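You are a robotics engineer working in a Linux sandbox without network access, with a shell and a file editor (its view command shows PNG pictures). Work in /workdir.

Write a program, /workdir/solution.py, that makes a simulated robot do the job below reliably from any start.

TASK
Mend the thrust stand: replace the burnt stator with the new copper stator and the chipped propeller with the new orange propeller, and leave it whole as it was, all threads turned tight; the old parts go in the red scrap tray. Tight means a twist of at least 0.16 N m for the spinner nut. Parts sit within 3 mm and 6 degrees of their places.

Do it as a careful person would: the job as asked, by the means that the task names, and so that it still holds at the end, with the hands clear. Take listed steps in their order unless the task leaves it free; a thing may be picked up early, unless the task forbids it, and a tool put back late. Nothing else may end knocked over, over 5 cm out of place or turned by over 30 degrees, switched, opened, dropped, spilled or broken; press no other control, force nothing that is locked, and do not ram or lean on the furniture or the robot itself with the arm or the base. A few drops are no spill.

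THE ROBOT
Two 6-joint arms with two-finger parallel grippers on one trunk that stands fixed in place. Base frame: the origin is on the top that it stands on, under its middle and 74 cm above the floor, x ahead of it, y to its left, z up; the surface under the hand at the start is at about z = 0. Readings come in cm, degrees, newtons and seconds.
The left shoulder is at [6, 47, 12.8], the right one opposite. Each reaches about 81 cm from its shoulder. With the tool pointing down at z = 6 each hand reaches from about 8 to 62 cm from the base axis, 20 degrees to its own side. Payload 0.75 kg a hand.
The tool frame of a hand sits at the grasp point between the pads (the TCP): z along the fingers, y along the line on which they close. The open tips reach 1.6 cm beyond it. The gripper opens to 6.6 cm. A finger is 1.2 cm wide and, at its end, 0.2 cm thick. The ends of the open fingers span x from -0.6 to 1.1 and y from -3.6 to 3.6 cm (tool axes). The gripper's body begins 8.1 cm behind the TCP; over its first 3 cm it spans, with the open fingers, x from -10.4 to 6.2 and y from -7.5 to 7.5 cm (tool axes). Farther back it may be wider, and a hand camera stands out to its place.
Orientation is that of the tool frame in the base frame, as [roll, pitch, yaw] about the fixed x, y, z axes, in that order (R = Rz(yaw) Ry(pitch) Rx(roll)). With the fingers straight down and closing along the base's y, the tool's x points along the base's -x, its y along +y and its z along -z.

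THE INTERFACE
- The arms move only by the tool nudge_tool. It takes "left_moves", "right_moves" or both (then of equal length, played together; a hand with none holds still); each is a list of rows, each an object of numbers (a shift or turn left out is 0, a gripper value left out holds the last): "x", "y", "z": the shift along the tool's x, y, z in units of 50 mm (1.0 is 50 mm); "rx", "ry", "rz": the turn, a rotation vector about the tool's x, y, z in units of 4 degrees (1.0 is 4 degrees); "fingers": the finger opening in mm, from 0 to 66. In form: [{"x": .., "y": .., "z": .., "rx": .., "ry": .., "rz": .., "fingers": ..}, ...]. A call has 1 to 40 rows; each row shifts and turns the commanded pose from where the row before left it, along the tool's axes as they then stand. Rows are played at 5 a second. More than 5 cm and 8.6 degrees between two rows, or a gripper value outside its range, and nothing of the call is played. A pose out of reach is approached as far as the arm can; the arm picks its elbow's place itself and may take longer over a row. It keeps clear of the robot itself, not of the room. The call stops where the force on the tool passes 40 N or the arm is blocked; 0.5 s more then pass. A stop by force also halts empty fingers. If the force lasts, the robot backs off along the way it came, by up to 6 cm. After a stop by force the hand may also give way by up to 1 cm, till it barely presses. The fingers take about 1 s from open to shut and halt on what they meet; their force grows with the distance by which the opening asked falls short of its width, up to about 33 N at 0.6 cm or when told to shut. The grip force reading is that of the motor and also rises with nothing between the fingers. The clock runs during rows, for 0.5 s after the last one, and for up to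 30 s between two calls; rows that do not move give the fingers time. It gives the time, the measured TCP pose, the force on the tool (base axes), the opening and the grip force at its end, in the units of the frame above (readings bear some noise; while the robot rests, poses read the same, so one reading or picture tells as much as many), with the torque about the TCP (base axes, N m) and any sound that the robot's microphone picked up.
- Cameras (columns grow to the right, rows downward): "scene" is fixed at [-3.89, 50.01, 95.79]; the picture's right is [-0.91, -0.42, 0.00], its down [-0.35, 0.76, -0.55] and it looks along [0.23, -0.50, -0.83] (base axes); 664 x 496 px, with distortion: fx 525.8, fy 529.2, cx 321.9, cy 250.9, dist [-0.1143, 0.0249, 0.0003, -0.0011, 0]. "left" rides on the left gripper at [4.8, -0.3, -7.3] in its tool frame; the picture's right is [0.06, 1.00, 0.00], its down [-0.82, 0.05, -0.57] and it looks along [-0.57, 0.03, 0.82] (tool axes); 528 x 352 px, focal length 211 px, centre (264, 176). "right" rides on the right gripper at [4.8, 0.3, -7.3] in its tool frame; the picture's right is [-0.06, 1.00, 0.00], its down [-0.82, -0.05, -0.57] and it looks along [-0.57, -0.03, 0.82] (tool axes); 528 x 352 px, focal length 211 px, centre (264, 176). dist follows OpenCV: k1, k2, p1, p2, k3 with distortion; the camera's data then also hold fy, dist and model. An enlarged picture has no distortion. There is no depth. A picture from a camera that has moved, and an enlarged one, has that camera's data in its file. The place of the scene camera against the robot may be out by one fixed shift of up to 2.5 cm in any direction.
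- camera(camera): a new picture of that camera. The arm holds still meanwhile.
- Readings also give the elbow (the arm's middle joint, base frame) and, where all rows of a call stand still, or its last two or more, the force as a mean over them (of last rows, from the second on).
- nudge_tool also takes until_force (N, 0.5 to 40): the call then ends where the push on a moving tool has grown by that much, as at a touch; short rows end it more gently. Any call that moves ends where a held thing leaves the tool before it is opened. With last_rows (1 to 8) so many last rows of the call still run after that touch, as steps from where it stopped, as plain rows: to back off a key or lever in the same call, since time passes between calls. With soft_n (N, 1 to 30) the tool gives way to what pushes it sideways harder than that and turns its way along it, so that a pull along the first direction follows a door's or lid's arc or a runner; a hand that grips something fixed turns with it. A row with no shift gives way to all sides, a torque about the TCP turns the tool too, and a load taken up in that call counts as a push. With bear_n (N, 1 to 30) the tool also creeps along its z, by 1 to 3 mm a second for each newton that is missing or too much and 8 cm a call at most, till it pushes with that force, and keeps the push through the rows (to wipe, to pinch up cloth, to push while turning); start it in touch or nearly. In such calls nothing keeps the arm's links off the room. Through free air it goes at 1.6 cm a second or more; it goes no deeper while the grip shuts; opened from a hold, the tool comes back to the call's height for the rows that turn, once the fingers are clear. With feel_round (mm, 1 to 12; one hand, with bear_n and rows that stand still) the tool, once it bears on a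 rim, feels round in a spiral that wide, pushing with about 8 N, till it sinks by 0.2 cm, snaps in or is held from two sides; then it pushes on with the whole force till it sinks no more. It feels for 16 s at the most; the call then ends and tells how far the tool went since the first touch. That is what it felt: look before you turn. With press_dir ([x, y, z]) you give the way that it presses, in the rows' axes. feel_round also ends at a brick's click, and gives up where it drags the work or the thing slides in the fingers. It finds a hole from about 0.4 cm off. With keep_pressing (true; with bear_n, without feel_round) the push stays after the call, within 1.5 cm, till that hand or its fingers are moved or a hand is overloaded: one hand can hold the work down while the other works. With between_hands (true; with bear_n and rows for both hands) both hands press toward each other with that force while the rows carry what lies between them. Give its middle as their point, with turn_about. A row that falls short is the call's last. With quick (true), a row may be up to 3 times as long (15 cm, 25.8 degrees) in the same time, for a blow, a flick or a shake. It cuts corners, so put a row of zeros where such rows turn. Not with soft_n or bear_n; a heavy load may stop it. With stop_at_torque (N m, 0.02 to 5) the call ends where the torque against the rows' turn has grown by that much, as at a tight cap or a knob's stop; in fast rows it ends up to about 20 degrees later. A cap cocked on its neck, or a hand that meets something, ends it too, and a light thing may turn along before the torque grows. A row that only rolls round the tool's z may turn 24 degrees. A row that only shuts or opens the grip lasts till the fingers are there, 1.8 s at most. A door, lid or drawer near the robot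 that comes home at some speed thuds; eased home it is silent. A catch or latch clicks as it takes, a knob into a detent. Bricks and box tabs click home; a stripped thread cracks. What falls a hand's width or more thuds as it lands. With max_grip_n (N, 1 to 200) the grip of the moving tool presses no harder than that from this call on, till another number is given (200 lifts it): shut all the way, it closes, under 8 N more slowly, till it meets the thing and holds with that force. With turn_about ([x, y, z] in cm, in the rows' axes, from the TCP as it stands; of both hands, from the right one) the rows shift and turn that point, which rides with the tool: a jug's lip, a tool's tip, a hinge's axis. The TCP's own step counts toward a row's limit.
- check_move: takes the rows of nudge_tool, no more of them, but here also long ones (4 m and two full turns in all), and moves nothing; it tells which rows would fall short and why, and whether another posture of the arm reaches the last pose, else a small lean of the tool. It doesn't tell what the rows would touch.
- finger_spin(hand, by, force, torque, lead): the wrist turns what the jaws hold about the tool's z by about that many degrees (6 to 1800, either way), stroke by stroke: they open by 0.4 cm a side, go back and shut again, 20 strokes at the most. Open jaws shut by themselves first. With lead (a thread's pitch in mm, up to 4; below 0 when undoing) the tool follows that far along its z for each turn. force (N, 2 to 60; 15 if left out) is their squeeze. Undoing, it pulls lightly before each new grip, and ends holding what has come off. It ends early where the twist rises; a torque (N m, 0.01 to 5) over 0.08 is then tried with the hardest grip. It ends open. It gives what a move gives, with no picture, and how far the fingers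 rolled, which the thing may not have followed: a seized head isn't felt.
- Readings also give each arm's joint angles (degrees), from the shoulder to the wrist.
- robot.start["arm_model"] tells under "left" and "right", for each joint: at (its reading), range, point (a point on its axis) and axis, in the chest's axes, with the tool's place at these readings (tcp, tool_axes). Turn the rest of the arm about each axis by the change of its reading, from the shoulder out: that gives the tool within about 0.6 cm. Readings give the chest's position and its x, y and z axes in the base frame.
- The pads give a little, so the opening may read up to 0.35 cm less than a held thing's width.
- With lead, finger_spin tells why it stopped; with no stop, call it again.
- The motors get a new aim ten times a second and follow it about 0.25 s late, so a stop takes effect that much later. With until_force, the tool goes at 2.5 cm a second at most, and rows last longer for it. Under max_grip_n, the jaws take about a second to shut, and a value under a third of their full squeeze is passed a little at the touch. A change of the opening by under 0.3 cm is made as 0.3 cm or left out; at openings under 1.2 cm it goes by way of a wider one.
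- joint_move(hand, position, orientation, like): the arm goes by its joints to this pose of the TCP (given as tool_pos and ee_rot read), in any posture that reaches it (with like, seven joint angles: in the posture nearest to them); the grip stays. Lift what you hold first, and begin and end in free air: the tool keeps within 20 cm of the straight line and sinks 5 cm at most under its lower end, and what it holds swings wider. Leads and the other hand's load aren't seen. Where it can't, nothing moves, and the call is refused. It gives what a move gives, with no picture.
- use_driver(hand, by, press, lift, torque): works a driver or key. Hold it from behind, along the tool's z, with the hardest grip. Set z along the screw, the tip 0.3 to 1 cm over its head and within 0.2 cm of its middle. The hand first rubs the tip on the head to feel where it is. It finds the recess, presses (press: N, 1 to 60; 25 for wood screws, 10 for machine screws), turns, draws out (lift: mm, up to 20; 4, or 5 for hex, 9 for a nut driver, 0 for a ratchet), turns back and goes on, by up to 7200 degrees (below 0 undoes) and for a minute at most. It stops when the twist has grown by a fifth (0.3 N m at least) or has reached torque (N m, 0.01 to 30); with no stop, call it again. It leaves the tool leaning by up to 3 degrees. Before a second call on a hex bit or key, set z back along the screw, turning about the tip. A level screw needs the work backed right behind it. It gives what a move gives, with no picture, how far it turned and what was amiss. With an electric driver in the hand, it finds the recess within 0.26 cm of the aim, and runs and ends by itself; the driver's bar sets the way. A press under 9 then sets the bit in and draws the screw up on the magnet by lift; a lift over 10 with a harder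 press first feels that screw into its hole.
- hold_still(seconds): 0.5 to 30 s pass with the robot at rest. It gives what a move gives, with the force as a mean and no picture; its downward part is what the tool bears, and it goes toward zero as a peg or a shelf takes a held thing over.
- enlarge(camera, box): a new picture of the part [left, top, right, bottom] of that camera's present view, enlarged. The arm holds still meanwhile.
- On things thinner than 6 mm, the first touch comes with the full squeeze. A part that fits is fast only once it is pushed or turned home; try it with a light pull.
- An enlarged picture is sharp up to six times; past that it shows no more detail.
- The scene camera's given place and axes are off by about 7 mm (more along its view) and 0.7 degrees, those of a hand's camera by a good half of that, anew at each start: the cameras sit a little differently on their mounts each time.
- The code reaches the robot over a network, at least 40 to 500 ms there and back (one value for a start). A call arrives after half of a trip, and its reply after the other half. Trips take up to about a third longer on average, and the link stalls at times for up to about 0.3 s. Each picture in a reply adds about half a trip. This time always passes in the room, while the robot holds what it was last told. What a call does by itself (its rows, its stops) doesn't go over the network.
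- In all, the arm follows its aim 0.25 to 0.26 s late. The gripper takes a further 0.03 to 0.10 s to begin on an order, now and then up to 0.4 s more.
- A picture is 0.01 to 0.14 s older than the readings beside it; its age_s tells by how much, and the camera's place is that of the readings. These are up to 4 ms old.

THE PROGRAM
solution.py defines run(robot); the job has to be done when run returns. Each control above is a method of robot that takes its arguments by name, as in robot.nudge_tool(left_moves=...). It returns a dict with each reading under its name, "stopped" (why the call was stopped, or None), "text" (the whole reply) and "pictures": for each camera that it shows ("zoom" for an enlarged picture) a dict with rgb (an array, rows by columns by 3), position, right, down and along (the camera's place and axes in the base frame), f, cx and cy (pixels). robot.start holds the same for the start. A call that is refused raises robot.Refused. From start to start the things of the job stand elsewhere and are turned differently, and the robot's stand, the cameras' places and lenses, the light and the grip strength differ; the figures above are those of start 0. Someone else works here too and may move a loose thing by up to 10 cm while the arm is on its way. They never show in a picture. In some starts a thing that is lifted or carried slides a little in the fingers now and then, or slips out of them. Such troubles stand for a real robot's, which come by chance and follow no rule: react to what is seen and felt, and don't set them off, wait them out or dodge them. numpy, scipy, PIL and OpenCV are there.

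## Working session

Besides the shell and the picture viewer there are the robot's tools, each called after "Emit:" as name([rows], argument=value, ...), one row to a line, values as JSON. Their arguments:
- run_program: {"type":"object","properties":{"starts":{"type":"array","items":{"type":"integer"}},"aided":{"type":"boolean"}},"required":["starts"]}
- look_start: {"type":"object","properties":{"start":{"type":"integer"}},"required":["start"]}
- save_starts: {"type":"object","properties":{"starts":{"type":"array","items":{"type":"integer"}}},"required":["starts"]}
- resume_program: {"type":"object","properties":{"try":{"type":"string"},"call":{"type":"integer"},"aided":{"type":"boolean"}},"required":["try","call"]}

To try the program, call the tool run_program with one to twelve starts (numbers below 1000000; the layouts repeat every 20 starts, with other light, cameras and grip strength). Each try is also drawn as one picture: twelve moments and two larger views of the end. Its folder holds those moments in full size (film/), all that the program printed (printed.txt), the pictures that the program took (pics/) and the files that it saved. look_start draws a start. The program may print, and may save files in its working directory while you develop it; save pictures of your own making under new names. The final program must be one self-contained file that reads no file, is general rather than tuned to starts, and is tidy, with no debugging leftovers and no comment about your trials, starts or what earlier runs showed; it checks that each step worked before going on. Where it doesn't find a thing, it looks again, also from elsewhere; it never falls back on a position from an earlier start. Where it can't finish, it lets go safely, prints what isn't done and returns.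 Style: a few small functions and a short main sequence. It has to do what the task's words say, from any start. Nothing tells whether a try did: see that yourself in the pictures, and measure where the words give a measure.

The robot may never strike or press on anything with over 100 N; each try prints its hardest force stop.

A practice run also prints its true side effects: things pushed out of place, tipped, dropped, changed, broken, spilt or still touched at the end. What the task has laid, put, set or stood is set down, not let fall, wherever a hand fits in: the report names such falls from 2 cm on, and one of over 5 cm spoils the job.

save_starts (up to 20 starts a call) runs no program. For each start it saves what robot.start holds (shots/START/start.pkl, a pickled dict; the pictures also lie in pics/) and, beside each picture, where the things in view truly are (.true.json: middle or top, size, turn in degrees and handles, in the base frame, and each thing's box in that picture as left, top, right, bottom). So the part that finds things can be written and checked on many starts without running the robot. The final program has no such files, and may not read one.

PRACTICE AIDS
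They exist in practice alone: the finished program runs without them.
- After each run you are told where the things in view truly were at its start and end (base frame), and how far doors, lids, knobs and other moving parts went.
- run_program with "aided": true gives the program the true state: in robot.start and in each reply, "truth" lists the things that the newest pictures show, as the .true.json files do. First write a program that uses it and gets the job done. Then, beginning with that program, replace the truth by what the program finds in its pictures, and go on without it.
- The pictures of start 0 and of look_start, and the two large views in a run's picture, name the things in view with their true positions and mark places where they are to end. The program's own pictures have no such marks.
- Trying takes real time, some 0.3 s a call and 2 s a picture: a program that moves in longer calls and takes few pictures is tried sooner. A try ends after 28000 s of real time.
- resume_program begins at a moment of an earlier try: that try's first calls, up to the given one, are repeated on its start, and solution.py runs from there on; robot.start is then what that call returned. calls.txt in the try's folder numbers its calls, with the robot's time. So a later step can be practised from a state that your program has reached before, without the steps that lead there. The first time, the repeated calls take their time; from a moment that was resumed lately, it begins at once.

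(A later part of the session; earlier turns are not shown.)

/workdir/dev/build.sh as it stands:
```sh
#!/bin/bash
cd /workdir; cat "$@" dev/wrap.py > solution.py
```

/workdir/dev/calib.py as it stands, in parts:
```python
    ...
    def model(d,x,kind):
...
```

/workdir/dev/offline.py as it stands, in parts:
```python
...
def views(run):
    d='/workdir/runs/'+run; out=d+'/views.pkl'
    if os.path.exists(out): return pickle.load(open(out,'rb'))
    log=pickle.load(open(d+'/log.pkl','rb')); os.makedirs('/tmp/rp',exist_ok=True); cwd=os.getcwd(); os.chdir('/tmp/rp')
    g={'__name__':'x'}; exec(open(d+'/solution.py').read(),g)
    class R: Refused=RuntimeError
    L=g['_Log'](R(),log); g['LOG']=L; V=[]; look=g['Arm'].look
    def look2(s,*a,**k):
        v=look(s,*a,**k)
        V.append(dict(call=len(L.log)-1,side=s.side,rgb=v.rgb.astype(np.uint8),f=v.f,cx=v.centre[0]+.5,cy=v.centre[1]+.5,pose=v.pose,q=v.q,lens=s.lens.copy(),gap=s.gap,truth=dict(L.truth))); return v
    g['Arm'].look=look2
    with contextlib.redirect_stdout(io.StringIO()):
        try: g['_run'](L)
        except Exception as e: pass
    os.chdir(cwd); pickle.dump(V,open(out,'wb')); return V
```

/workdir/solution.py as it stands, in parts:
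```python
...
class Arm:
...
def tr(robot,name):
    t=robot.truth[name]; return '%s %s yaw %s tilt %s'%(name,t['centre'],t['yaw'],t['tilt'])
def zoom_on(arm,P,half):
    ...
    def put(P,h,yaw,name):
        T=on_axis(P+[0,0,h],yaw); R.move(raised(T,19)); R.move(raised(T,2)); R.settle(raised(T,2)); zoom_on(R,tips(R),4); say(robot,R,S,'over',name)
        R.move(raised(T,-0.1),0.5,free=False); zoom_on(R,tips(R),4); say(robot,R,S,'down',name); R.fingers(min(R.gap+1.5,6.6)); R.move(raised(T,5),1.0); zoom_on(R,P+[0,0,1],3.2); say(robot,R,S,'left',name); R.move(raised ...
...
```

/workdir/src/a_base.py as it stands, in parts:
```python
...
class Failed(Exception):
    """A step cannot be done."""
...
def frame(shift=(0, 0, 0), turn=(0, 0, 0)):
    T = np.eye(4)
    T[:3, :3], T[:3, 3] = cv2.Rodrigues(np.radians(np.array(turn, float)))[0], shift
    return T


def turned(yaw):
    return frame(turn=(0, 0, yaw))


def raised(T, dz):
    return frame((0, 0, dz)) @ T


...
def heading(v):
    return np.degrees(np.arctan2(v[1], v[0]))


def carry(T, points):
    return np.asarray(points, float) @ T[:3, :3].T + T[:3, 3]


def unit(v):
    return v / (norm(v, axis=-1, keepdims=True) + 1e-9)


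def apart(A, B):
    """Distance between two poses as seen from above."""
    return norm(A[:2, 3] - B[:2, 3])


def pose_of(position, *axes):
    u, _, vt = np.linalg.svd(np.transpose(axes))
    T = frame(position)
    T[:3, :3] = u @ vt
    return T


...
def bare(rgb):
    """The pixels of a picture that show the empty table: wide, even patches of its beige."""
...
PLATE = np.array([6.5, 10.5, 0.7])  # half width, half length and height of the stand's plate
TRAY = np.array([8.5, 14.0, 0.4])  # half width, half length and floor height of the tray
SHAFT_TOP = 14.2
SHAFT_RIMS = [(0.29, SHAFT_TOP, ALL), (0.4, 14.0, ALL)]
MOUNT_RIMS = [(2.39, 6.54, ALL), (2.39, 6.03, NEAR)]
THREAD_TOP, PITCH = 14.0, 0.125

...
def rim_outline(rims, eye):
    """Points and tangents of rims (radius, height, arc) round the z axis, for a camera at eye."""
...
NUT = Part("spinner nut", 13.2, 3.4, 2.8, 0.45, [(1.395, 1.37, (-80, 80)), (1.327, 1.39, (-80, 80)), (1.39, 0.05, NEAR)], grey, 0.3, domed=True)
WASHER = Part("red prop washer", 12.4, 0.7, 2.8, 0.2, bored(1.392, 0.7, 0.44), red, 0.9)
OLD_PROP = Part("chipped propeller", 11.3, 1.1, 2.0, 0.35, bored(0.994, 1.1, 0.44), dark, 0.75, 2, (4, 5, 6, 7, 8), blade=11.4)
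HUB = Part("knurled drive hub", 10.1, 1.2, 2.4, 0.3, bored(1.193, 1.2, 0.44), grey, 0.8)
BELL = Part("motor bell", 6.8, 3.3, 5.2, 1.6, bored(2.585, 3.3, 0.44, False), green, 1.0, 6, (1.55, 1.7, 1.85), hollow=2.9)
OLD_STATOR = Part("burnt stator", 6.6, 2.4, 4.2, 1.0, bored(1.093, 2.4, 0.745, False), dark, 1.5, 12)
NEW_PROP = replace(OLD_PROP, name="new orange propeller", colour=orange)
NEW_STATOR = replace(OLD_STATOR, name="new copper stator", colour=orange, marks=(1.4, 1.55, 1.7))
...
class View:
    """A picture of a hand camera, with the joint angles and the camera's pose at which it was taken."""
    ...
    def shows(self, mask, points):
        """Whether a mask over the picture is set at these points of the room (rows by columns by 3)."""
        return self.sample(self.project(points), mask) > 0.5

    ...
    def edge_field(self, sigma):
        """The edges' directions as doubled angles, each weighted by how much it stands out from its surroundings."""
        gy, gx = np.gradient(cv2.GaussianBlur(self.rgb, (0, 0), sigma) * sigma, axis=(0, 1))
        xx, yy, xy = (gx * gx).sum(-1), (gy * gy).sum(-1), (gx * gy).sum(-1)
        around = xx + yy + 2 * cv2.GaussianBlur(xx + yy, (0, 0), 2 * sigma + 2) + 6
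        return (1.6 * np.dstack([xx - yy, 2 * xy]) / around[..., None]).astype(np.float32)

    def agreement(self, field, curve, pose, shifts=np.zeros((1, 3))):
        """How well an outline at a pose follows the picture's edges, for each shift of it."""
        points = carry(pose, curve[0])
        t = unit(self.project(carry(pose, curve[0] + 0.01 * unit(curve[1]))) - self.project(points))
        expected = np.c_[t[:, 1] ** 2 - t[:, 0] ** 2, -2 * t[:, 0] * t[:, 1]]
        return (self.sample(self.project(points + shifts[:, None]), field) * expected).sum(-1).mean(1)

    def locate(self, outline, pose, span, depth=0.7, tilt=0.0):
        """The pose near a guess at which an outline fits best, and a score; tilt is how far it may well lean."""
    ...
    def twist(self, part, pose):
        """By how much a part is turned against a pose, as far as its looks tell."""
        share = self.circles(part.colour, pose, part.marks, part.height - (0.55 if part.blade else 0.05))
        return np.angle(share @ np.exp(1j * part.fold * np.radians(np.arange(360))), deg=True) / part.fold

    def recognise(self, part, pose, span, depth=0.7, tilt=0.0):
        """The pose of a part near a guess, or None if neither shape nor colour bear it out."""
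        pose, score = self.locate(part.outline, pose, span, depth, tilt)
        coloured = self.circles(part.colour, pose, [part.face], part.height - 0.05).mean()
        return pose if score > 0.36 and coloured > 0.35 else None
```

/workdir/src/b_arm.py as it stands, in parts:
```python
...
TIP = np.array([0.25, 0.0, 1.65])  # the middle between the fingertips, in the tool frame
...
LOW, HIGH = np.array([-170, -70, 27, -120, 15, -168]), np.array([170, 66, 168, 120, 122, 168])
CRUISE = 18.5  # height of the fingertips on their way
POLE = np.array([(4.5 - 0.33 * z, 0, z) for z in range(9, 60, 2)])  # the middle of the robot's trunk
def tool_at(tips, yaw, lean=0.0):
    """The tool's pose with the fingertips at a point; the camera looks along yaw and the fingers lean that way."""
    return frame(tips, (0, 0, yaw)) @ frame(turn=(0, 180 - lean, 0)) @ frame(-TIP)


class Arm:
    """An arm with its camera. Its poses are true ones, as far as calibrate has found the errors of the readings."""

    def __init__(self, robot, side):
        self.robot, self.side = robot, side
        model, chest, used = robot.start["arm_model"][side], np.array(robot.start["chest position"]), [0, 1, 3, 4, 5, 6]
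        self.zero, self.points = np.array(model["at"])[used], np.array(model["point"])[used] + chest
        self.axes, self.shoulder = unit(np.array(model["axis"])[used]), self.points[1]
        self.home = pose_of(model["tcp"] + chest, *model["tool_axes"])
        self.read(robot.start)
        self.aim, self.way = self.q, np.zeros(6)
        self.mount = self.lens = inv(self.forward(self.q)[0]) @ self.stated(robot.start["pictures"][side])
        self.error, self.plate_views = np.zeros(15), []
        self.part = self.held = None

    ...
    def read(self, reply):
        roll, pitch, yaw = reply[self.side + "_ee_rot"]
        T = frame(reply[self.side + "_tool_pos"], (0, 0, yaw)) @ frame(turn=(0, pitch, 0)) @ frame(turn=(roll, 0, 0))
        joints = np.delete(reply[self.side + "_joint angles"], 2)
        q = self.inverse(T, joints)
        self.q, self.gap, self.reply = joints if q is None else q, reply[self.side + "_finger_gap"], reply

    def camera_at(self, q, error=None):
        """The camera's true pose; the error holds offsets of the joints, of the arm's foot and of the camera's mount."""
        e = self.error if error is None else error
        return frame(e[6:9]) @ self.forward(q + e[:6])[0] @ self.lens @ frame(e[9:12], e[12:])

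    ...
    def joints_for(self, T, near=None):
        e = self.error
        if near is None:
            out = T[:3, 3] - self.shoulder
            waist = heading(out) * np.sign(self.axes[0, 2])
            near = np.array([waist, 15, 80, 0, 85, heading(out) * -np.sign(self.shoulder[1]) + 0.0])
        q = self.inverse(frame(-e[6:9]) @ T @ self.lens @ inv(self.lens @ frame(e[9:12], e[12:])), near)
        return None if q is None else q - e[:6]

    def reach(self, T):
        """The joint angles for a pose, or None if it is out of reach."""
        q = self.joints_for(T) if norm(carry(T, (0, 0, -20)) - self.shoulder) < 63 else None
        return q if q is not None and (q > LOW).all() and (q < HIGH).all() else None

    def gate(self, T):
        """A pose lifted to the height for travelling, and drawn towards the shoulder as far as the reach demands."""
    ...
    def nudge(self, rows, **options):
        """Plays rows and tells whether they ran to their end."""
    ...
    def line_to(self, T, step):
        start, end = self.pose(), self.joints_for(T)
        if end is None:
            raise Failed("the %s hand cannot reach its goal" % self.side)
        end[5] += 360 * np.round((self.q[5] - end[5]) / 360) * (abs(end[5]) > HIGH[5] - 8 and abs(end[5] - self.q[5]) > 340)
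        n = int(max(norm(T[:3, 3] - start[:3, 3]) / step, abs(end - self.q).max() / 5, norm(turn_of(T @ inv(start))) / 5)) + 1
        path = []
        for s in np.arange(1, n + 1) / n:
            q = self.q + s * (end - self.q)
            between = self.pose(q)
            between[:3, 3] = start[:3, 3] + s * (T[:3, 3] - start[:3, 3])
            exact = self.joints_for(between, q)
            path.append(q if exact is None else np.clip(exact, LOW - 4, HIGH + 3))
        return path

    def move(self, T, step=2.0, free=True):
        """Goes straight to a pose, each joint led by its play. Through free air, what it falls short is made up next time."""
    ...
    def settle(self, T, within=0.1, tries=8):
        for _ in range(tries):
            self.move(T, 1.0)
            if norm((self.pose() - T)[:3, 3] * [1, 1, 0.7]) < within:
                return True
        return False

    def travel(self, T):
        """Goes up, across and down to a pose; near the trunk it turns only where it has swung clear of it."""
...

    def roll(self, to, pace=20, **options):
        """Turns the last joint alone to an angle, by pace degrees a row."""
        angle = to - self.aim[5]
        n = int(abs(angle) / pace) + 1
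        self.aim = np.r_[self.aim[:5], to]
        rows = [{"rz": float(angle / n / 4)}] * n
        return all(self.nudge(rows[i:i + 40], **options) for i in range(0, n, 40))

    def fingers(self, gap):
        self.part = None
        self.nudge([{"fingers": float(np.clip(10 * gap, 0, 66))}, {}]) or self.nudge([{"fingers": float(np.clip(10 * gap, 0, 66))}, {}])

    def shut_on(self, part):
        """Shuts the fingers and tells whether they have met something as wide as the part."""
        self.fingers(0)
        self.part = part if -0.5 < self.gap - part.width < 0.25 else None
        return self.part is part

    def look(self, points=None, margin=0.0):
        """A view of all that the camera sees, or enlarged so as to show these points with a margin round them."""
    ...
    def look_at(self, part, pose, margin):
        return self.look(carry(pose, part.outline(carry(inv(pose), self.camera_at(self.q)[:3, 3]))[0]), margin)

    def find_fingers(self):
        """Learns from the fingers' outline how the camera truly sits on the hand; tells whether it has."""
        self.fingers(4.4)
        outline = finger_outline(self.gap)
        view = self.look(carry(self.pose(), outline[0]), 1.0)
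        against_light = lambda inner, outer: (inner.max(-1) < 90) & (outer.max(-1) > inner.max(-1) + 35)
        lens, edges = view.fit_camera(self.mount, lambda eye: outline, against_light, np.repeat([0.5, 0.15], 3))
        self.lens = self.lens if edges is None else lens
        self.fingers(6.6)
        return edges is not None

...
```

```bash
cd /workdir; python3 - <<'E'
import re
s=open('src/b_arm.py').read()
s=s.replace('''        self.home = pose_of(model["tcp"] + chest, *model["tool_axes"])
''','''        self.home = pose_of(model["tcp"] + chest, *model["tool_axes"])
        self.sign = 1 if side == "left" else -1  # its side of the trunk; the left arm mirrors the right one
''')
s=s.replace('''            out = T[:3, 3] - self.shoulder
            waist = heading(out) * np.sign(self.axes[0, 2])
            near = np.array([waist, 15, 80, 0, 85, heading(out) * -np.sign(self.shoulder[1]) + 0.0])
''','''            out = heading(T[:3, 3] - self.shoulder)
            near = np.array([-self.sign * out, 15, 80, 0, 85, self.sign * (heading(-T[:3, 0]) - out)])
''')
s=s.replace('''        end[5] += 360 * np.round((self.q[5] - end[5]) / 360) * (abs(end[5]) > HIGH[5] - 8 and abs(end[5] - self.q[5]) > 340)
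''','')
s=s.replace('''    def roll(self, to, pace=20, **options):
        """Turns the last joint alone to an angle, by pace degrees a row."""
        angle = to - self.aim[5]
        n = int(abs(angle) / pace) + 1
        self.aim = np.r_[self.aim[:5], to]
''','''    def park(self):
        T = tool_at((22, 38 * self.sign, 24), 0)
        if apart(self.pose(), T) > 3:
            self.travel(T)

    def roll(self, to, pace=20, **options):
        """Turns the last joint alone, by pace degrees a row, to an angle counted clockwise from its middle."""
        angle = to + self.sign * self.aim[5]
        n = int(abs(angle) / pace) + 1
        self.aim = np.r_[self.aim[:5], -self.sign * to]
''')
s=s.replace('''        self.nudge([{"fingers": float(np.clip(10 * gap, 0, 66))}, {}]) or self.nudge([{"fingers": float(np.clip(10 * gap, 0, 66))}, {}])
''','''        rows = [{"fingers": float(np.clip(10 * gap, 0, 66))}, {}]
        if not self.nudge(rows):
            self.nudge(rows)
''')
open('src/b_arm.py','w').write(s)
E
cat > src/c_bench.py <<'E'


# ---------------------------------------------------------------- the bench

CELL = 0.5
GRID = np.dstack(np.meshgrid(np.arange(-22, 72, CELL), np.arange(-62, 62, CELL), indexing="ij"))
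VIEWPOINTS = [(0, 0, 28), (60, 20, 24), (120, 0, 22), (0, 30, 24), (-60, 20, 24), (-120, 0, 22), (0, -12, 22), (0, 0, 20)]


def mosaic(views, test, z):
    """The cells of the map that pass a colour test in any of the views, taken to lie at height z."""
    cells = np.dstack([GRID, np.full(GRID.shape[:2], z)])
    return np.any([view.shows(test(view.rgb), cells) for view in views], axis=0)


def morph(mask, operation, cells):
    return cv2.morphologyEx(mask.astype(np.uint8), operation, np.ones((cells, cells))) > 0


def depth_in(mask):
    return CELL * cv2.distanceTransform(mask.astype(np.uint8), cv2.DIST_L2, 5)


def patches(mask, size, bridge=3):
    """The patches of a map, best fit to a width and length first, as (misfit, pose); y is their long way."""
    count, labels = cv2.connectedComponents(morph(mask, cv2.MORPH_DILATE, bridge).astype(np.uint8))
    found = []
    for i in range(1, count):
        middle, sides, angle = cv2.minAreaRect(GRID[mask & (labels == i)].astype(np.float32))
        yaw = (angle + 90 * (sides[0] > sides[1]) + 90) % 180 - 90
        found.append((norm(np.log((np.sort(sides) + CELL) / size)), frame((*middle, 0), (0, 0, yaw))))
    return sorted(found, key=lambda patch: patch[0])


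def covered(pose, half):
    """The cells of the map under a rectangle."""
    return (abs((GRID - pose[:2, 3]) @ pose[:2, :2]) < half[:2]).all(-1)


def clearance(T, gap, balls):
    """How far the hand at a pose stays from obstacles, which are given as balls (x, y, z, radius)."""
    x, y, z = carry(inv(T), balls[:, :3]).T
    up, wide = TIP[2] - z, np.clip(TIP[2] - z, 0, 9)
    fingers = [x - 0.8 - 0.25 * wide, -0.2 - 0.37 * wide - x, abs(y) - gap / 2 - 0.2 - 0.44 * wide, -up]
    body = [x - 7, -10.4 - x, abs(y) - 7.5, 7.5 - up]
    return (norm(np.maximum([fingers, body], 0), axis=1).min(0) - balls[:, 3]).min()


class Bench:
    """What is known of the table and of the things on it."""

    def __init__(self, robot):
        self.arms = [Arm(robot, "left"), Arm(robot, "right")]
        self.stand = self.tray = self.blocked = None
        self.places = {}

    def use(self, arm):
        for other in self.arms:
            if other is not arm:
                other.park()
        return arm

    def nearest(self, pose):
        return min(self.arms, key=lambda arm: norm(arm.shoulder - pose[:3, 3]))

    def seat(self, part):
        return self.stand @ frame((0, 0, part.seat), (0, 0, 90 if part.blade else 0))

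    def on_shaft(self, pose):
        return apart(pose, self.stand) < 1.0 and pose[2, 3] > 6

    def scan(self, arm, side=25):
        """Views of an arm's half of the table, from high up."""
        views = []
        for x in (41, 30, 19, 8, -3):
            arm.travel(arm.gate(tool_at((x, side * arm.sign, 30), 0)))
            if arm.lens is arm.mount:
                arm.find_fingers()
            views.append(arm.look())
        arm.park()
        return views

    def calibrate(self, arm, loose):
        """Looks at the stand's plate from all round, to learn the arm's errors."""
        out = heading(self.stand[:3, 3] - arm.shoulder)
        for turn, lean, distance in VIEWPOINTS * 2:
            if len(arm.plate_views) == len(VIEWPOINTS):
                break
            arm.travel(arm.gate(tool_at(self.stand[:3, 3], out + turn, lean) @ frame((0, 0, -distance))))
            known = len(arm.plate_views) > 0
            view = arm.look(carry(self.stand, PLATE * list(product((-1, 1), repeat=3))), 1.5 if known else 6)
            seen = [pose for misfit, pose in patches(mosaic([view], blue, PLATE[2]), 2 * PLATE[:2], 7) if misfit < 0.25 and not known]
            self.stand = arm.calibrate(view, (seen + [self.stand])[0], self.stand, loose)
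        if len(arm.plate_views) < 5:
            raise Failed("the %s hand does not see the stand well enough" % arm.side)

    def explore(self):
        """Finds the stand, the tray and the new parts, and maps what else is in the way."""
        scans = {arm: [] for arm in self.arms}
        for side in (25, 33, 18):
            for arm in self.arms:
                scans[arm] += self.scan(arm, side)
            views = sum(scans.values(), [])
            plates, trays = patches(mosaic(views, blue, PLATE[2]), 2 * PLATE[:2] + 2, 7), patches(mosaic(views, red, 2), 2 * TRAY[:2] + 2)
            if plates and trays and max(plates[0][0], trays[0][0]) < 0.4:
                break
        else:
            raise Failed("the stand and the tray are not to be seen")
        self.stand = plates[0][1]
        first = self.nearest(self.stand)
        for arm in sorted(self.arms, key=lambda arm: arm is not first):
            self.calibrate(self.use(arm), arm is first)
            for view in scans[arm]:
                view.pose = arm.camera_at(view.q)
        self.tray = patches(mosaic(scans[self.nearest(trays[0][1])], red, 3), 2 * TRAY[:2])[0][1]
        self.places = {part: self.seat(part) for part in (NUT, WASHER, OLD_PROP, HUB, BELL, OLD_STATOR)}
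        self.blocked = morph(~mosaic(views, bare, 0), cv2.MORPH_OPEN, 3)
        for part in (NEW_STATOR, NEW_PROP):
            self.find(part, views)
            self.blocked &= ~covered(self.places[part], np.array([max(part.blade, part.width / 2), part.width / 2]) + 1.5)

    def sightings(self, part, views):
        """Poses at which the views show a patch of a part's colour and size that is no other thing, likeliest first."""
        table = mosaic(views, bare, 0)
        mask = mosaic(views, lambda rgb: part.colour(rgb) & ~morph(bare(rgb), cv2.MORPH_DILATE, 3), part.height / 2)
        found = []
        for misfit, pose in patches(mask, (part.width + 1, max(part.width + 1, 2 * part.blade)))[:12]:
            pose, half = pose @ turned(90), np.array([max(part.blade, part.width / 2), part.width / 2])
            around = table[covered(pose, half + 3) & ~covered(pose, half + 1)].mean()
            if misfit < 1 and all(apart(pose, other) > 2 for p, other in self.places.items() if p is not part):
                found.append((misfit + 1 - around, pose))
        return [pose for _, pose in sorted(found, key=lambda sighting: sighting[0])]

    def inspect(self, arm, part, pose, span, depth=0.7, tilt=0.0):
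        """Where a close look finds a part near a pose, or None."""
        view = arm.look_at(part, pose, span + 0.5)
        pose = view.recognise(part, pose, span, depth, tilt)
        if pose is not None and part.marks and not (part.blade and arm.part):
            view = arm.look(part.spine(pose), 2) if part.blade else view
            pose = pose @ turned(view.twist(part, pose))
        return pose

    def confirm(self, part, guess):
        """Looks from above whether a part is near a guess, and if so notes its place."""
        arm = self.use(self.nearest(guess))
        arm.fingers(6.6)
        arm.travel(arm.gate(tool_at(guess[:3, 3] + [0, 0, CRUISE], heading(guess[:3, 3] - arm.shoulder))))
        pose = self.inspect(arm, part, guess, 2.0)
        if pose is not None:
            self.places[part] = pose
        return pose is not None

    def find(self, part, views):
        """Finds a part in these views, or else in new ones of the whole table."""
        for side in (25, 33, 18, None):
            if any(self.confirm(part, guess) for guess in self.sightings(part, views)[:3]):
                return
            if side:
                views = sum((self.scan(self.use(arm), side) for arm in self.arms), [])
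        raise Failed("the %s is not to be found" % part.name)

    def find_again(self, arm, part):
        """Finds a part that has left its place, looking first where the hand is."""
        arm.fingers(6.6)
        tips, views = carry(arm.pose(), TIP) * [1, 1, 0], []
        out = heading(tips - arm.shoulder)
        for lean in (-18, 0, 18):
            arm.travel(arm.gate(tool_at(tips + [0, 0, 26], out, lean)))
            views.append(arm.look())
        self.find(part, views)

    def sight(self, arm, top=None):
        """The stand's pose as this hand sees it from where it is, by the shaft and the part on top of the stack."""
        rims = SHAFT_RIMS + [(r, z + top.seat, arc) for r, z, arc in top.rims] if top else SHAFT_RIMS
        outline = lambda eye: rim_outline(rims, eye)
        view = arm.look(carry(self.stand, outline(np.ones(3))[0]), 1.0)
        stand, score = view.locate(outline, self.stand, 0.6, 0.5)
        return (stand if score > 0.25 else None), view

    def obstacles(self, but):
        """All that a hand must keep clear of but one part, as balls (x, y, z, radius)."""
        low = covered(self.stand, PLATE + 2) | covered(self.tray, TRAY + 2)
        heights = np.where(low, 3.0, np.minimum(2 + 2 * depth_in(self.blocked), 27))
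        balls = [np.dstack([GRID, heights, 0 * heights])[::2, ::2][self.blocked[::2, ::2]], np.c_[POLE, np.full(len(POLE), 2.3)]]
        for part, pose in self.places.items():
            if part is not but and not (self.on_shaft(pose) and self.on_shaft(self.places[but])):
                spine = part.spine(pose) - [0, 0, part.width / 4]
                balls.append(np.c_[spine, np.full(len(spine), part.width / 2 + 0.2)])
        return np.vstack(balls)

    def free_spot(self, part, arms):
        """A place on the table for a part: roomy, near the stand and well within reach of these arms."""
        taken = self.blocked | covered(self.stand, PLATE + [0, 1.5, 0])
        for other, pose in self.places.items():
            if other is not part:
                taken = taken | covered(pose, np.array([max(other.blade, other.width / 2), other.width / 2]))
        room = depth_in(~taken) - part.blade
        cost = np.maximum(0, 7.5 - room) ** 2 + 0.1 * norm(GRID - self.stand[:2, 3], axis=-1)
        cost += np.maximum(0, 15 - norm(GRID - POLE[0, :2], axis=-1))
        for arm in arms:
            cost += np.maximum(0, abs(norm(GRID - arm.shoulder[:2], axis=-1) - 37) - 12)
        return frame((*GRID[np.unravel_index(cost.argmin(), cost.shape)], 0))

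    def plan(self, part, goal, turns, arms):
        """The best arm, grasp (in the part's frame) and goal, which may be turned by any of these angles."""
        start, balls, known = self.places[part], self.obstacles(part), {}

        def strain(arm, pose, grasp):
            T = pose @ grasp
            key = (arm, (T.round(2) + 0).tobytes())
            if key not in known:
                rise = SHAFT_TOP + 0.8 - pose[2, 3] if self.on_shaft(pose) else part.height + 2
                joints = [arm.reach(T), arm.reach(raised(T, rise))]
                known[key] = np.inf if any(q is None for q in joints) else (
                    0.1 * max(0, 15 - np.minimum(joints - LOW, HIGH - joints).min()) + max(0, 2.5 - clearance(T, part.width + 1.6, balls)) ** 2)
            return known[key]

        best = (np.inf,)
        for arm, lean, yaw in product(arms, (0,) if part.domed else range(0, 41, 10), range(0, 360, 180 if part.blade else 30)):
            grasp = tool_at((0, 0, part.grip + 0.54 * np.sin(np.radians(lean))), yaw, lean) @ frame((0.15 * part.domed, 0, 0))
            for turn in turns if strain(arm, start, grasp) + 0.08 * lean < best[0] else ():
                cost = strain(arm, start, grasp) + strain(arm, goal @ turned(turn), grasp) + 0.08 * lean + 0.2 * (turn != 0)
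                best = min(best, (cost, arm, grasp, goal @ turned(turn)), key=lambda option: option[0])
        return best[1:]
E
cat > src/d_job.py <<'E'


# ---------------------------------------------------------------- the job

STROKE = 150  # the wrist turns the nut between this angle and its opposite
ANY = range(0, 360, 30)


class Job(Bench):
    """The handling of the parts."""

    def approach(self, arm, part, grasp):
        """Brings the open fingers round a part; tells whether it is where it was thought to be."""
        pose = self.places[part]
        arm.fingers(part.width + 1.6)
        if self.on_shaft(pose) and part is not NUT:
            arm.travel(raised(pose @ grasp, SHAFT_TOP + 0.3 - part.seat))
            stand = self.sight(arm, part)[0]
            pose = pose if stand is None else stand @ inv(self.stand) @ pose
        else:
            for height, span in ((part.height + 1.5, 1.2), (0, 0.5)):
                arm.travel(raised(pose @ grasp, height)) if height else arm.settle(raised(pose @ grasp, 0.25), 0.2)
                pose = self.inspect(arm, part, pose, span)
                if pose is None:
                    return False
        arm.settle(pose @ grasp, 0.1, 5)
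        arm.held = inv(arm.pose()) @ pose
        return True

    def check_hold(self, arm):
        """Looks how the part sits in the fingers."""
        pose = self.inspect(arm, arm.part, arm.pose() @ arm.held, 0.7, 0.9, 3.0)
        if pose is not None:
            arm.held = inv(arm.pose()) @ pose
        return pose is not None

    def lift(self, arm):
        start = arm.pose()
        pose = start @ arm.held
        arm.move(raised(start, SHAFT_TOP + 0.8 - pose[2, 3] if self.on_shaft(pose) else 2.0), 0.5, free=False)
        self.check_hold(arm)

    def pick(self, part, goal, turns, arms):
        """Takes a part in a way that suits its goal; returns the arm and the goal as it is best turned."""
        for _ in range(5):
            plan = self.plan(part, goal, turns, arms)
            if not plan:
                raise Failed("no hand can bring the %s to its place" % part.name)
            arm, grasp, end = plan
            if self.approach(self.use(arm), part, grasp) and arm.shut_on(part):
                self.lift(arm)
                return arm, end
            self.find_again(arm, part)
        raise Failed("the %s cannot be gripped" % part.name)

    def holding_at(self, arm, pose):
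        """The tool's pose that brings the held part to a pose; a slight tilt in the fingers is left to even itself out."""
        tilt = np.degrees(np.arcsin(arm.held[1, 2]))
        T = pose @ frame(turn=arm.held[1, :3] @ [[0, -1, 0], [1, 0, 0], [0, 0, 0]] * -tilt) @ inv(arm.held)
        return T

    def let_go(self, arm, pose):
        part = arm.part
        arm.fingers(part.width + 1.6)
        self.places[part] = pose
        arm.move(raised(arm.pose(), SHAFT_TOP + 0.3 - pose[2, 3] if self.on_shaft(pose) and part is not NUT else part.height + 1.5), 1.0)

    def set_down(self, arm, goal):
        part = arm.part
        arm.travel(raised(goal, 4) @ inv(arm.held))
        self.check_hold(arm)
        arm.settle(raised(goal, 1) @ inv(arm.held), 0.2, 3)
        arm.settle(raised(goal, 0.05) @ inv(arm.held), 0.15, 2)
        self.let_go(arm, goal)
        pose = self.inspect(arm, part, goal, 1.2)
        self.places[part] = goal if pose is None else pose

    def over_shaft(self, arm, goal):
        """Measures the held part against the shaft's tip and brings it right over that; returns the goal as seen."""
        part, high = arm.part, raised(goal, SHAFT_TOP + 0.8 - goal[2, 3])
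        T = high @ inv(arm.held)
        aside = T[:3, 1] * np.sign(T[:3, 1] @ (arm.shoulder - T[:3, 3])) * (part.width / 2 + 0.9) - unit(T[:3, 0] * [1, 1, 0])
        for shift in (1.0, 1.3, 1.6):
            arm.travel(frame(shift * aside) @ T)
            stand = self.sight(arm)[0]
            if stand is not None and self.check_hold(arm):
                seen = stand @ inv(self.stand)
                arm.settle(seen @ high @ inv(arm.held), 0.2, 3)
                return seen @ goal
        raise Failed("the %s cannot be lined up with the shaft" % part.name)

    def enter(self, arm, goal, z):
        """Lowers the held part over the end of the shaft or of its tube, met with its foot at z; tells whether it went on."""
        at = lambda z: raised(goal, z - goal[2, 3]) @ inv(arm.held)
        arm.settle(at(z + 0.25), 0.05, 8)
        arm.move(at(z - 0.7), 0.15, free=False)
        return (arm.pose() @ arm.held)[2, 3] < z - 0.35

    def slide_on(self, arm, goal):
        part = arm.part
        ends = [SHAFT_TOP - part.hollow] + [TUBE_TOP] * (part is NEW_STATOR)
        for _ in range(4):
            seen = self.over_shaft(arm, goal)
            if all(self.enter(arm, seen, z) for z in ends):
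                arm.move(seen @ inv(arm.held), 0.4, free=False)
                arm.settle(seen @ inv(arm.held), 0.1, 3)
                self.let_go(arm, goal)
                return
            self.lift(arm)
        raise Failed("the %s does not go onto the shaft" % part.name)

    def rise_of(self, arm, part):
        """How far over its seat a part is on the shaft; None if it is not seen there."""
        stand, view = self.sight(arm, part)
        stand = view.locate(lambda eye: rim_outline(SHAFT_RIMS, eye), self.stand if stand is None else stand, 0.3, 0.2)[0]
        pose, rises = stand @ inv(self.stand) @ self.seat(part), np.arange(-0.3, 1.0, 0.02)
        scores = view.agreement(view.edge_field(1.5), part.outline(carry(inv(pose), view.pose[:3, 3])), pose, np.outer(rises, [0, 0, 1]))
        return rises[scores.argmax()], scores.max()

    def bring(self, part, goal, turns, put, arms=None):
        for _ in range(5):
            arms = arms or self.arms
            try:
                return put(*self.pick(part, goal, turns, arms))
            except Slipped:
                self.find_again(min(arms, key=lambda arm: apart(arm.pose(), self.stand)), part)
        raise Failed("the %s keeps slipping" % part.name)

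    def put_aside(self, part):
        arms = [self.nearest(self.stand)]
        self.bring(part, self.free_spot(part, arms), ANY, self.set_down, arms)

    def scrap(self, part):
        side = 1 if self.tray[:3, 0] @ (self.stand - self.tray)[:3, 3] > 0 else -1
        goal = self.tray @ frame(((3 if part.blade else -2.5) * side, 0, TRAY[2]), (0, 0, 90))
        self.bring(part, goal, (0, 180) if part.blade else ANY, self.set_down)

    def mount(self, part):
        self.bring(part, self.seat(part), range(0, 360, 360 // part.fold) if part.fold else ANY, self.slide_on)

    def nut_pose(self, arm, stand, z, angle):
        """The tool's pose for the nut with its foot at z, and the wrist at an angle."""
        yaw = heading(stand[:3, 3] - arm.shoulder) - angle
        return tool_at(stand[:3, 3] + [0, 0, z + NUT.grip], yaw) @ frame((0.15, 0, 0))

    def grip_nut(self, arm, z, angle):
        """Takes a new grip on the nut on its thread, with the wrist at an angle; returns the stand's pose as seen."""
        arm.roll(angle)
        guess = raised(self.stand, z)
        pose = self.inspect(arm, NUT, guess, 0.6, 0.6)
        pose = guess if pose is None else pose
        arm.settle(self.nut_pose(arm, raised(pose, -z), z, angle), 0.08, 6)
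        arm.held = inv(arm.pose()) @ pose
        if not arm.shut_on(NUT):
            raise Failed("the spinner nut is not where it was")

    def comes_off(self, arm):
        """Tries the nut with a light pull."""
        start = arm.pose()
        arm.move(raised(start, 1.0), 0.5, free=False)
        if (arm.pose() - start)[2, 3] > 0.5:
            return True
        arm.move(start, 0.5, free=False)
        return False

    def unscrew(self):
        arm = self.use(self.nearest(self.stand))
        arm.fingers(4.2)
        arm.travel(self.nut_pose(arm, self.stand, NUT.seat + NUT.height + 0.6, STROKE))
        arm.settle(self.nut_pose(arm, self.stand, NUT.seat + 0.3, STROKE), 0.2)
        for stroke in range(14):
            z = min(NUT.seat + stroke * PITCH * STROKE / 180, THREAD_TOP)
            self.grip_nut(arm, z, STROKE)
            arm.roll(-STROKE, 20 if stroke else 12)
            if z > THREAD_TOP - 0.3 and self.comes_off(arm):
                self.lift(arm)
                goal = self.free_spot(NUT, [arm])
                yaw = heading(goal[:3, 3] - arm.shoulder)
                self.set_down(arm, goal @ turned(yaw - heading(-arm.pose()[:3, 0]) + heading((arm.pose() @ arm.held)[:3, 0])))
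                return
            arm.fingers(4.2)
        raise Failed("the spinner nut does not come off")

    def start_thread(self, arm, goal):
        """Sets the held nut on the shaft and turns it till its thread holds."""
        T = self.nut_pose(arm, self.stand, THREAD_TOP, -STROKE)
        goal = raised(self.stand, THREAD_TOP) @ turned(heading((T @ arm.held)[:3, 0]) - heading(self.stand[:3, 0]))
        for _ in range(4):
            seen = self.over_shaft(arm, goal)
            arm.settle(raised(seen, 0.45) @ inv(arm.held), 0.05, 8)
            arm.move(raised(seen, -0.4) @ inv(arm.held), 0.15, free=False)
            arm.roll(STROKE, 12, stop_at_torque=0.2)
            if not self.comes_off(arm):
                arm.fingers(4.2)
                self.places[NUT] = goal
                return
        raise Failed("the spinner nut does not catch its thread")

    def screw_on(self):
        arm = self.nearest(self.stand)
        self.bring(NUT, raised(self.stand, THREAD_TOP), ANY, self.start_thread, [arm])
        for stroke in range(1, 14):
            z = max(THREAD_TOP - stroke * PITCH * STROKE / 180, NUT.seat)
            self.grip_nut(arm, z, -STROKE)
            tight = not arm.roll(STROKE, 20 if z > NUT.seat + 0.2 else 4, stop_at_torque=0.22)
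            arm.fingers(4.2)
            if tight:
                arm.move(raised(arm.pose(), 4), 1.0)
                return
        raise Failed("the spinner nut does not get tight")


def run(robot):
    job = Job(robot)
    try:
        job.explore()
        job.unscrew()
        job.put_aside(WASHER)
        job.scrap(OLD_PROP)
        job.put_aside(HUB)
        job.put_aside(BELL)
        job.scrap(OLD_STATOR)
        for part in (NEW_STATOR, BELL, HUB, NEW_PROP, WASHER):
            job.mount(part)
        job.screw_on()
    except Failed as failure:
        print("Not done:", failure)
    for arm in job.arms:
        arm.park()
E
sed -i 's/^THREAD_TOP, PITCH = 14.0, 0.125/TUBE_TOP, THREAD_TOP, PITCH = 9.5, 14.0, 0.125/' src/a_base.py
cat > dev/debug.py <<'E'


# ---- dev debug ----
import time as _t, functools as _f
OUT = open('out.txt', 'w')
_depth = [0]; _ARMS = {}
def say(*a): print('%4d %s' % (len(LOG.log) - 1, '  ' * _depth[0]), *a, file=OUT, flush=True)
def _foot(part):
    t = LOG.truth.get(part.name)
    return None if t is None else np.array(t['centre']) - [0, 0, part.height / 2]
def _tr(part):
    t = LOG.truth.get(part.name)
    return '-' if t is None else '%s yaw %s tilt %s' % (_foot(part), t.get('yaw'), t.get('tilt'))
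def _fmt(x):
    if isinstance(x, Part): return x.name
    if isinstance(x, Arm): return x.side
    if isinstance(x, View): return 'view'
    if isinstance(x, np.ndarray) and x.shape == (4, 4):
        z = x[:3, 2]; s = 1 if z[2] > 0 else -1
        return '<%s %.1f t%.1f>' % (x[:3, 3], heading(s * x[:3, 0]), np.degrees(np.arccos(min(1, abs(z[2])))))
    if isinstance(x, (tuple, list)): return '(%s)' % ', '.join(map(_fmt, x)) if len(x) < 5 else '[%d]' % len(x)
    if isinstance(x, float): return '%.3f' % x
    if callable(x): return getattr(x, '__name__', 'f')
    return str(x)
def _trace(cls, name, before=False, extra=None):
    if not hasattr(cls, name): return
    fn = getattr(cls, name)
    @_f.wraps(fn)
    def w(self, *a, **k):
        if before: say('>', name, *map(_fmt, a), 't=%s' % LOG.log[-1][2].get('time_s', '')); _depth[0] += 1
        try: r = fn(self, *a, **k)
        except Exception as e:
            say('!', name, repr(e)); raise
        finally: _depth[0] -= before
        if not before or r is not None: say(name, *([] if before else map(_fmt, a)), '->', _fmt(r), extra(self, r, *a) if extra else '')
        return r
    setattr(cls, name, w)
for _n in ('explore', 'unscrew', 'put_aside', 'scrap', 'mount', 'screw_on', 'pick', 'set_down', 'slide_on', 'find', 'find_again', 'start_thread', 'over_shaft', 'grip_nut', 'approach'): _trace(Job, _n, True)
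_state = lambda arm: 'at %s gap %.2f F %s M %s' % (_fmt(arm.pose() @ frame(TIP)), arm.gap, arm.reply[arm.side + '_force'], arm.reply[arm.side + '_moment'])
_trace(Bench, 'inspect', extra=lambda s, r, arm, part, *a: 'score %.2f truth %s' % (_last[0], _tr(part)))
_trace(Bench, 'sight', extra=lambda s, r, *a: 'score %.2f d %s' % (_last[0], None if r[0] is None else (r[0] - s.stand)[:3, 3]))
_trace(Bench, 'plan'); _trace(Bench, 'sightings'); _trace(Bench, 'free_spot'); _trace(Job, 'rise_of')
_trace(Bench, 'calibrate', extra=lambda s, r, arm, *a: '%s views %d err %s' % (_fmt(s.stand), len(arm.plate_views), arm.error))
_trace(Job, 'enter', extra=lambda s, r, arm, *a: 'foot %s %s' % (_fmt(arm.pose() @ arm.held), _state(arm)))
_trace(Job, 'comes_off', extra=lambda s, r, arm: _state(arm))
_trace(Arm, 'find_fingers'); _trace(Arm, 'shut_on', extra=lambda s, r, p: _state(s)); _trace(Arm, 'roll', extra=lambda s, r, *a: 'q6 %.1f %s' % (s.q[5], _state(s)))
_trace(Arm, 'settle', extra=lambda s, r, T, *a: 'miss %s F %s' % ((s.pose() - T)[:3, 3], s.reply[s.side + '_force']))
_last = [0]; _locate = View.locate
def _loc(self, *a, **k):
    r = _locate(self, *a, **k); _last[0] = r[1]; return r
View.locate = _loc
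E
dev/build.sh src/a_base.py src/b_arm.py src/c_bench.py src/d_job.py dev/debug.py; python3 -c "exec(open('solution.py').read())"; wc solution.py
```

```text
 1073  6843 52404 solution.py
```

Emit:
run_program(starts=[0,4,12,7], aided=true)

```text
start 0: the program ran to its end; ended at 575 s after 354 calls; force stops 0; side effects: none; picture: runs/010_start0/film.png
truly, at the start (base frame, cm): new copper stator middle [15.0, -18.6, 1.2], turned 33.0 degrees; motor bell middle [30.0, -8.0, 8.5], turned -90.0 degrees; knurled drive hub middle [30.0, -8.0, 10.7], turned -90.0 degrees; new orange propeller middle [32.9, -29.7, 0.6], turned -126.0 degrees; red prop washer middle [30.0, -8.0, 12.8], turned -90.0 degrees; spinner nut middle [30.0, -8.0, 14.9], turned -90.0 degrees; burnt stator middle [30.0, -8.0, 7.8], turned -90.0 degrees; chipped propeller middle [30.0, -8.0, 11.9], turned -90.0 degrees; red scrap tray top [38.4, 26.3, 0.4], turned -89.0 degrees; red scrap tray middle [38.4, 26.3, 1.5], turned -89.0 degrees; thrust stand leaflet middle [60.5, -1.8, 13.3], turned -87.0 degrees
truly, at the end (base frame, cm): new copper stator middle [15.0, -18.6, 1.2], turned 33.0 degrees; motor bell middle [30.0, -8.0, 8.5], turned -90.0 degrees; knurled drive hub middle [30.0, -8.0, 10.7], turned -90.0 degrees; new orange propeller middle [32.9, -29.7, 0.6], turned -126.0 degrees; red prop washer middle [16.3, 0.5, 0.4], turned -89.0 degrees; spinner nut middle [15.9, -7.9, 1.7], turned -2.0 degrees; burnt stator middle [30.0, -8.0, 7.8], turned -90.0 degrees; chipped propeller middle [30.0, -8.0, 11.9], turned -90.0 degrees; red scrap tray top [38.4, 26.3, 0.4], turned -89.0 degrees; red scrap tray middle [38.4, 26.3, 1.5], turned -89.0 degrees
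Not done: the chipped propeller is not to be found

start 4: the program ran to its end; ended at 597 s after 340 calls; force stops 0; side effects: none; picture: runs/010_start4/film.png
truly, at the start (base frame, cm): new copper stator middle [22.1, -26.0, 1.2], turned 6.0 degrees; motor bell middle [10.0, -8.0, 8.5], turned -90.0 degrees; knurled drive hub middle [10.0, -8.0, 10.7], turned -90.0 degrees; new orange propeller middle [-7.6, -16.7, 0.6], turned 159.0 degrees; red prop washer middle [10.0, -8.0, 12.8], turned -90.0 degrees; spinner nut middle [10.0, -8.0, 14.9], turned -90.0 degrees; chipped propeller middle [10.0, -8.0, 11.9], turned -90.0 degrees; red scrap tray top [17.4, 22.1, 0.4], turned -79.0 degrees; thrust stand leaflet middle [40.9, -7.1, 13.3], turned -91.0 degrees; red scrap tray middle [17.4, 22.1, 1.5], turned -79.0 degrees
truly, at the end (base frame, cm): new copper stator middle [22.1, -26.0, 1.2], turned 6.0 degrees; motor bell middle [10.0, -8.0, 8.5], turned -90.0 degrees; knurled drive hub middle [10.0, -8.0, 10.7], turned -90.0 degrees; new orange propeller middle [-7.6, -16.7, 0.6], turned 159.0 degrees; red prop washer middle [10.0, -8.0, 12.8], turned -90.0 degrees; spinner nut middle [10.0, -8.0, 14.9], turned -90.0 degrees; chipped propeller middle [10.0, -8.0, 11.9], turned -90.0 degrees; red scrap tray top [17.4, 22.1, 0.4], turned -79.0 degrees; red scrap tray middle [17.4, 22.1, 1.5], turned -79.0 degrees; thrust stand leaflet middle [40.9, -7.1, 13.3], turned -91.0 degrees
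Not done: the new orange propeller is not to be found

start 12: the program ran to its end; ended at 43 s after 43 calls; force stops 0; side effects: none; picture: runs/010_start12/film.png
truly, at the start (base frame, cm): new copper stator middle [49.0, -5.1, 1.2], turned 56.0 degrees; motor bell middle [35.0, 2.0, 8.5], turned -90.0 degrees; knurled drive hub middle [35.0, 2.0, 10.7], turned -90.0 degrees; new orange propeller middle [23.6, -17.2, 0.6], turned -65.0 degrees; red prop washer middle [35.0, 2.0, 12.8], turned -90.0 degrees; spinner nut middle [35.0, 2.0, 14.9], turned -90.0 degrees; burnt stator middle [35.0, 2.0, 7.8], turned -90.0 degrees; chipped propeller middle [35.0, 2.0, 11.9], turned -90.0 degrees; red scrap tray top [38.8, 32.3, 0.4], turned -71.0 degrees; red scrap tray middle [38.8, 32.3, 1.5], turned -71.0 degrees
truly, at the end (base frame, cm): new copper stator middle [49.0, -5.1, 1.2], turned 56.0 degrees; motor bell middle [35.0, 2.0, 8.5], turned -90.0 degrees; knurled drive hub middle [35.0, 2.0, 10.7], turned -90.0 degrees; new orange propeller middle [23.6, -17.2, 0.6], turned -65.0 degrees; red prop washer middle [35.0, 2.0, 12.8], turned -90.0 degrees; spinner nut middle [35.0, 2.0, 14.9], turned -90.0 degrees; chipped propeller middle [35.0, 2.0, 11.9], turned -90.0 degrees; red scrap tray top [38.8, 32.3, 0.4], turned -71.0 degrees; red scrap tray middle [38.8, 32.3, 1.5], turned -71.0 degrees
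   [call 40 nudge_tool stopped: stopped in row 3 (right hand): the arm was blocked (upper arm on something outside); the commanded pose is now the measured one]
   [call 41 nudge_tool stopped: stopped in row 3 (right hand): the arm was blocked (upper arm on something outside); the commanded pose is now the measured one]
Not done: the right hand is stopped on its way: stopped in row 3 (right hand): the arm was blocked (upper arm on something outside); the commanded pose is now the measured one
   [call 42 nudge_tool stopped: stopped in row 3 (right hand): the arm was blocked (upper arm on something outside); the commanded pose is now the measured one]
   [call 43 nudge_tool stopped: stopped in row 3 (right hand): the arm was blocked; the commanded pose is now the measured one]
Traceback (most recent call last):
  File "solution.py", line 1071, in run
    try: _run(L)
         ~~~~^^^
  File "solution.py", line 994, in run
    arm.park()
    ~~~~~~~~^^
  File "solution.py", line 474, in park
    self.travel(T)
    ~~~~~~~~~~~^^^
  File "solution.py", line 469, in travel
    raise Failed("the %s hand is stopped on its way: %s" % (self.side, self.reply["stopped"]))
<run_path>.Failed: the right hand is stopped on its way: stopped in row 3 (right hand): the arm was blocked; the commanded pose is now the measured one

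start 7: the program ran to its end; ended at 114 s after 76 calls; force stops 0; side effects: none; picture: runs/010_start7/film.png
truly, at the start (base frame, cm): new copper stator middle [14.3, -24.5, 1.2], turned 68.0 degrees; motor bell middle [35.0, -8.0, 8.5], turned -90.0 degrees; knurled drive hub middle [35.0, -8.0, 10.7], turned -90.0 degrees; new orange propeller middle [44.9, -20.8, 0.6], turned 80.0 degrees; red prop washer middle [35.0, -8.0, 12.8], turned -90.0 degrees; spinner nut middle [35.0, -8.0, 14.9], turned -90.0 degrees; burnt stator middle [35.0, -8.0, 7.8], turned -90.0 degrees; chipped propeller middle [35.0, -8.0, 11.9], turned -90.0 degrees; red scrap tray top [35.3, 26.2, 0.4], turned -89.0 degrees; red scrap tray middle [35.3, 26.2, 1.5], turned -89.0 degrees
truly, at the end (base frame, cm): new copper stator middle [14.3, -24.5, 1.2], turned 68.0 degrees; motor bell middle [35.0, -8.0, 8.5], turned -90.0 degrees; knurled drive hub middle [35.0, -8.0, 10.7], turned -90.0 degrees; new orange propeller middle [44.9, -20.8, 0.6], turned 80.0 degrees; red prop washer middle [35.0, -8.0, 12.8], turned -90.0 degrees; spinner nut middle [35.0, -8.0, 14.9], turned -90.0 degrees; chipped propeller middle [35.0, -8.0, 11.9], turned -90.0 degrees; red scrap tray top [35.3, 26.2, 0.4], turned -89.0 degrees; red scrap tray middle [35.3, 26.2, 1.5], turned -89.0 degrees
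   [call 73 nudge_tool stopped: stopped in row 11 (right hand): the arm was blocked (upper arm on something outside); the commanded pose is now the measured one]
   [call 74 nudge_tool stopped: stopped in row 3 (right hand): the arm was blocked; the commanded pose is now the measured one]
Not done: the right hand is stopped on its way: stopped in row 3 (right hand): the arm was blocked; the commanded pose is now the measured one
```

```bash
cd /workdir; df -h . | tail -1; du -sh runs; ls runs | tail -4
```

```text
/dev/vda        252G  2.6G   79G   4% /
1.1G	runs
010_start0
010_start12
010_start4
010_start7
```

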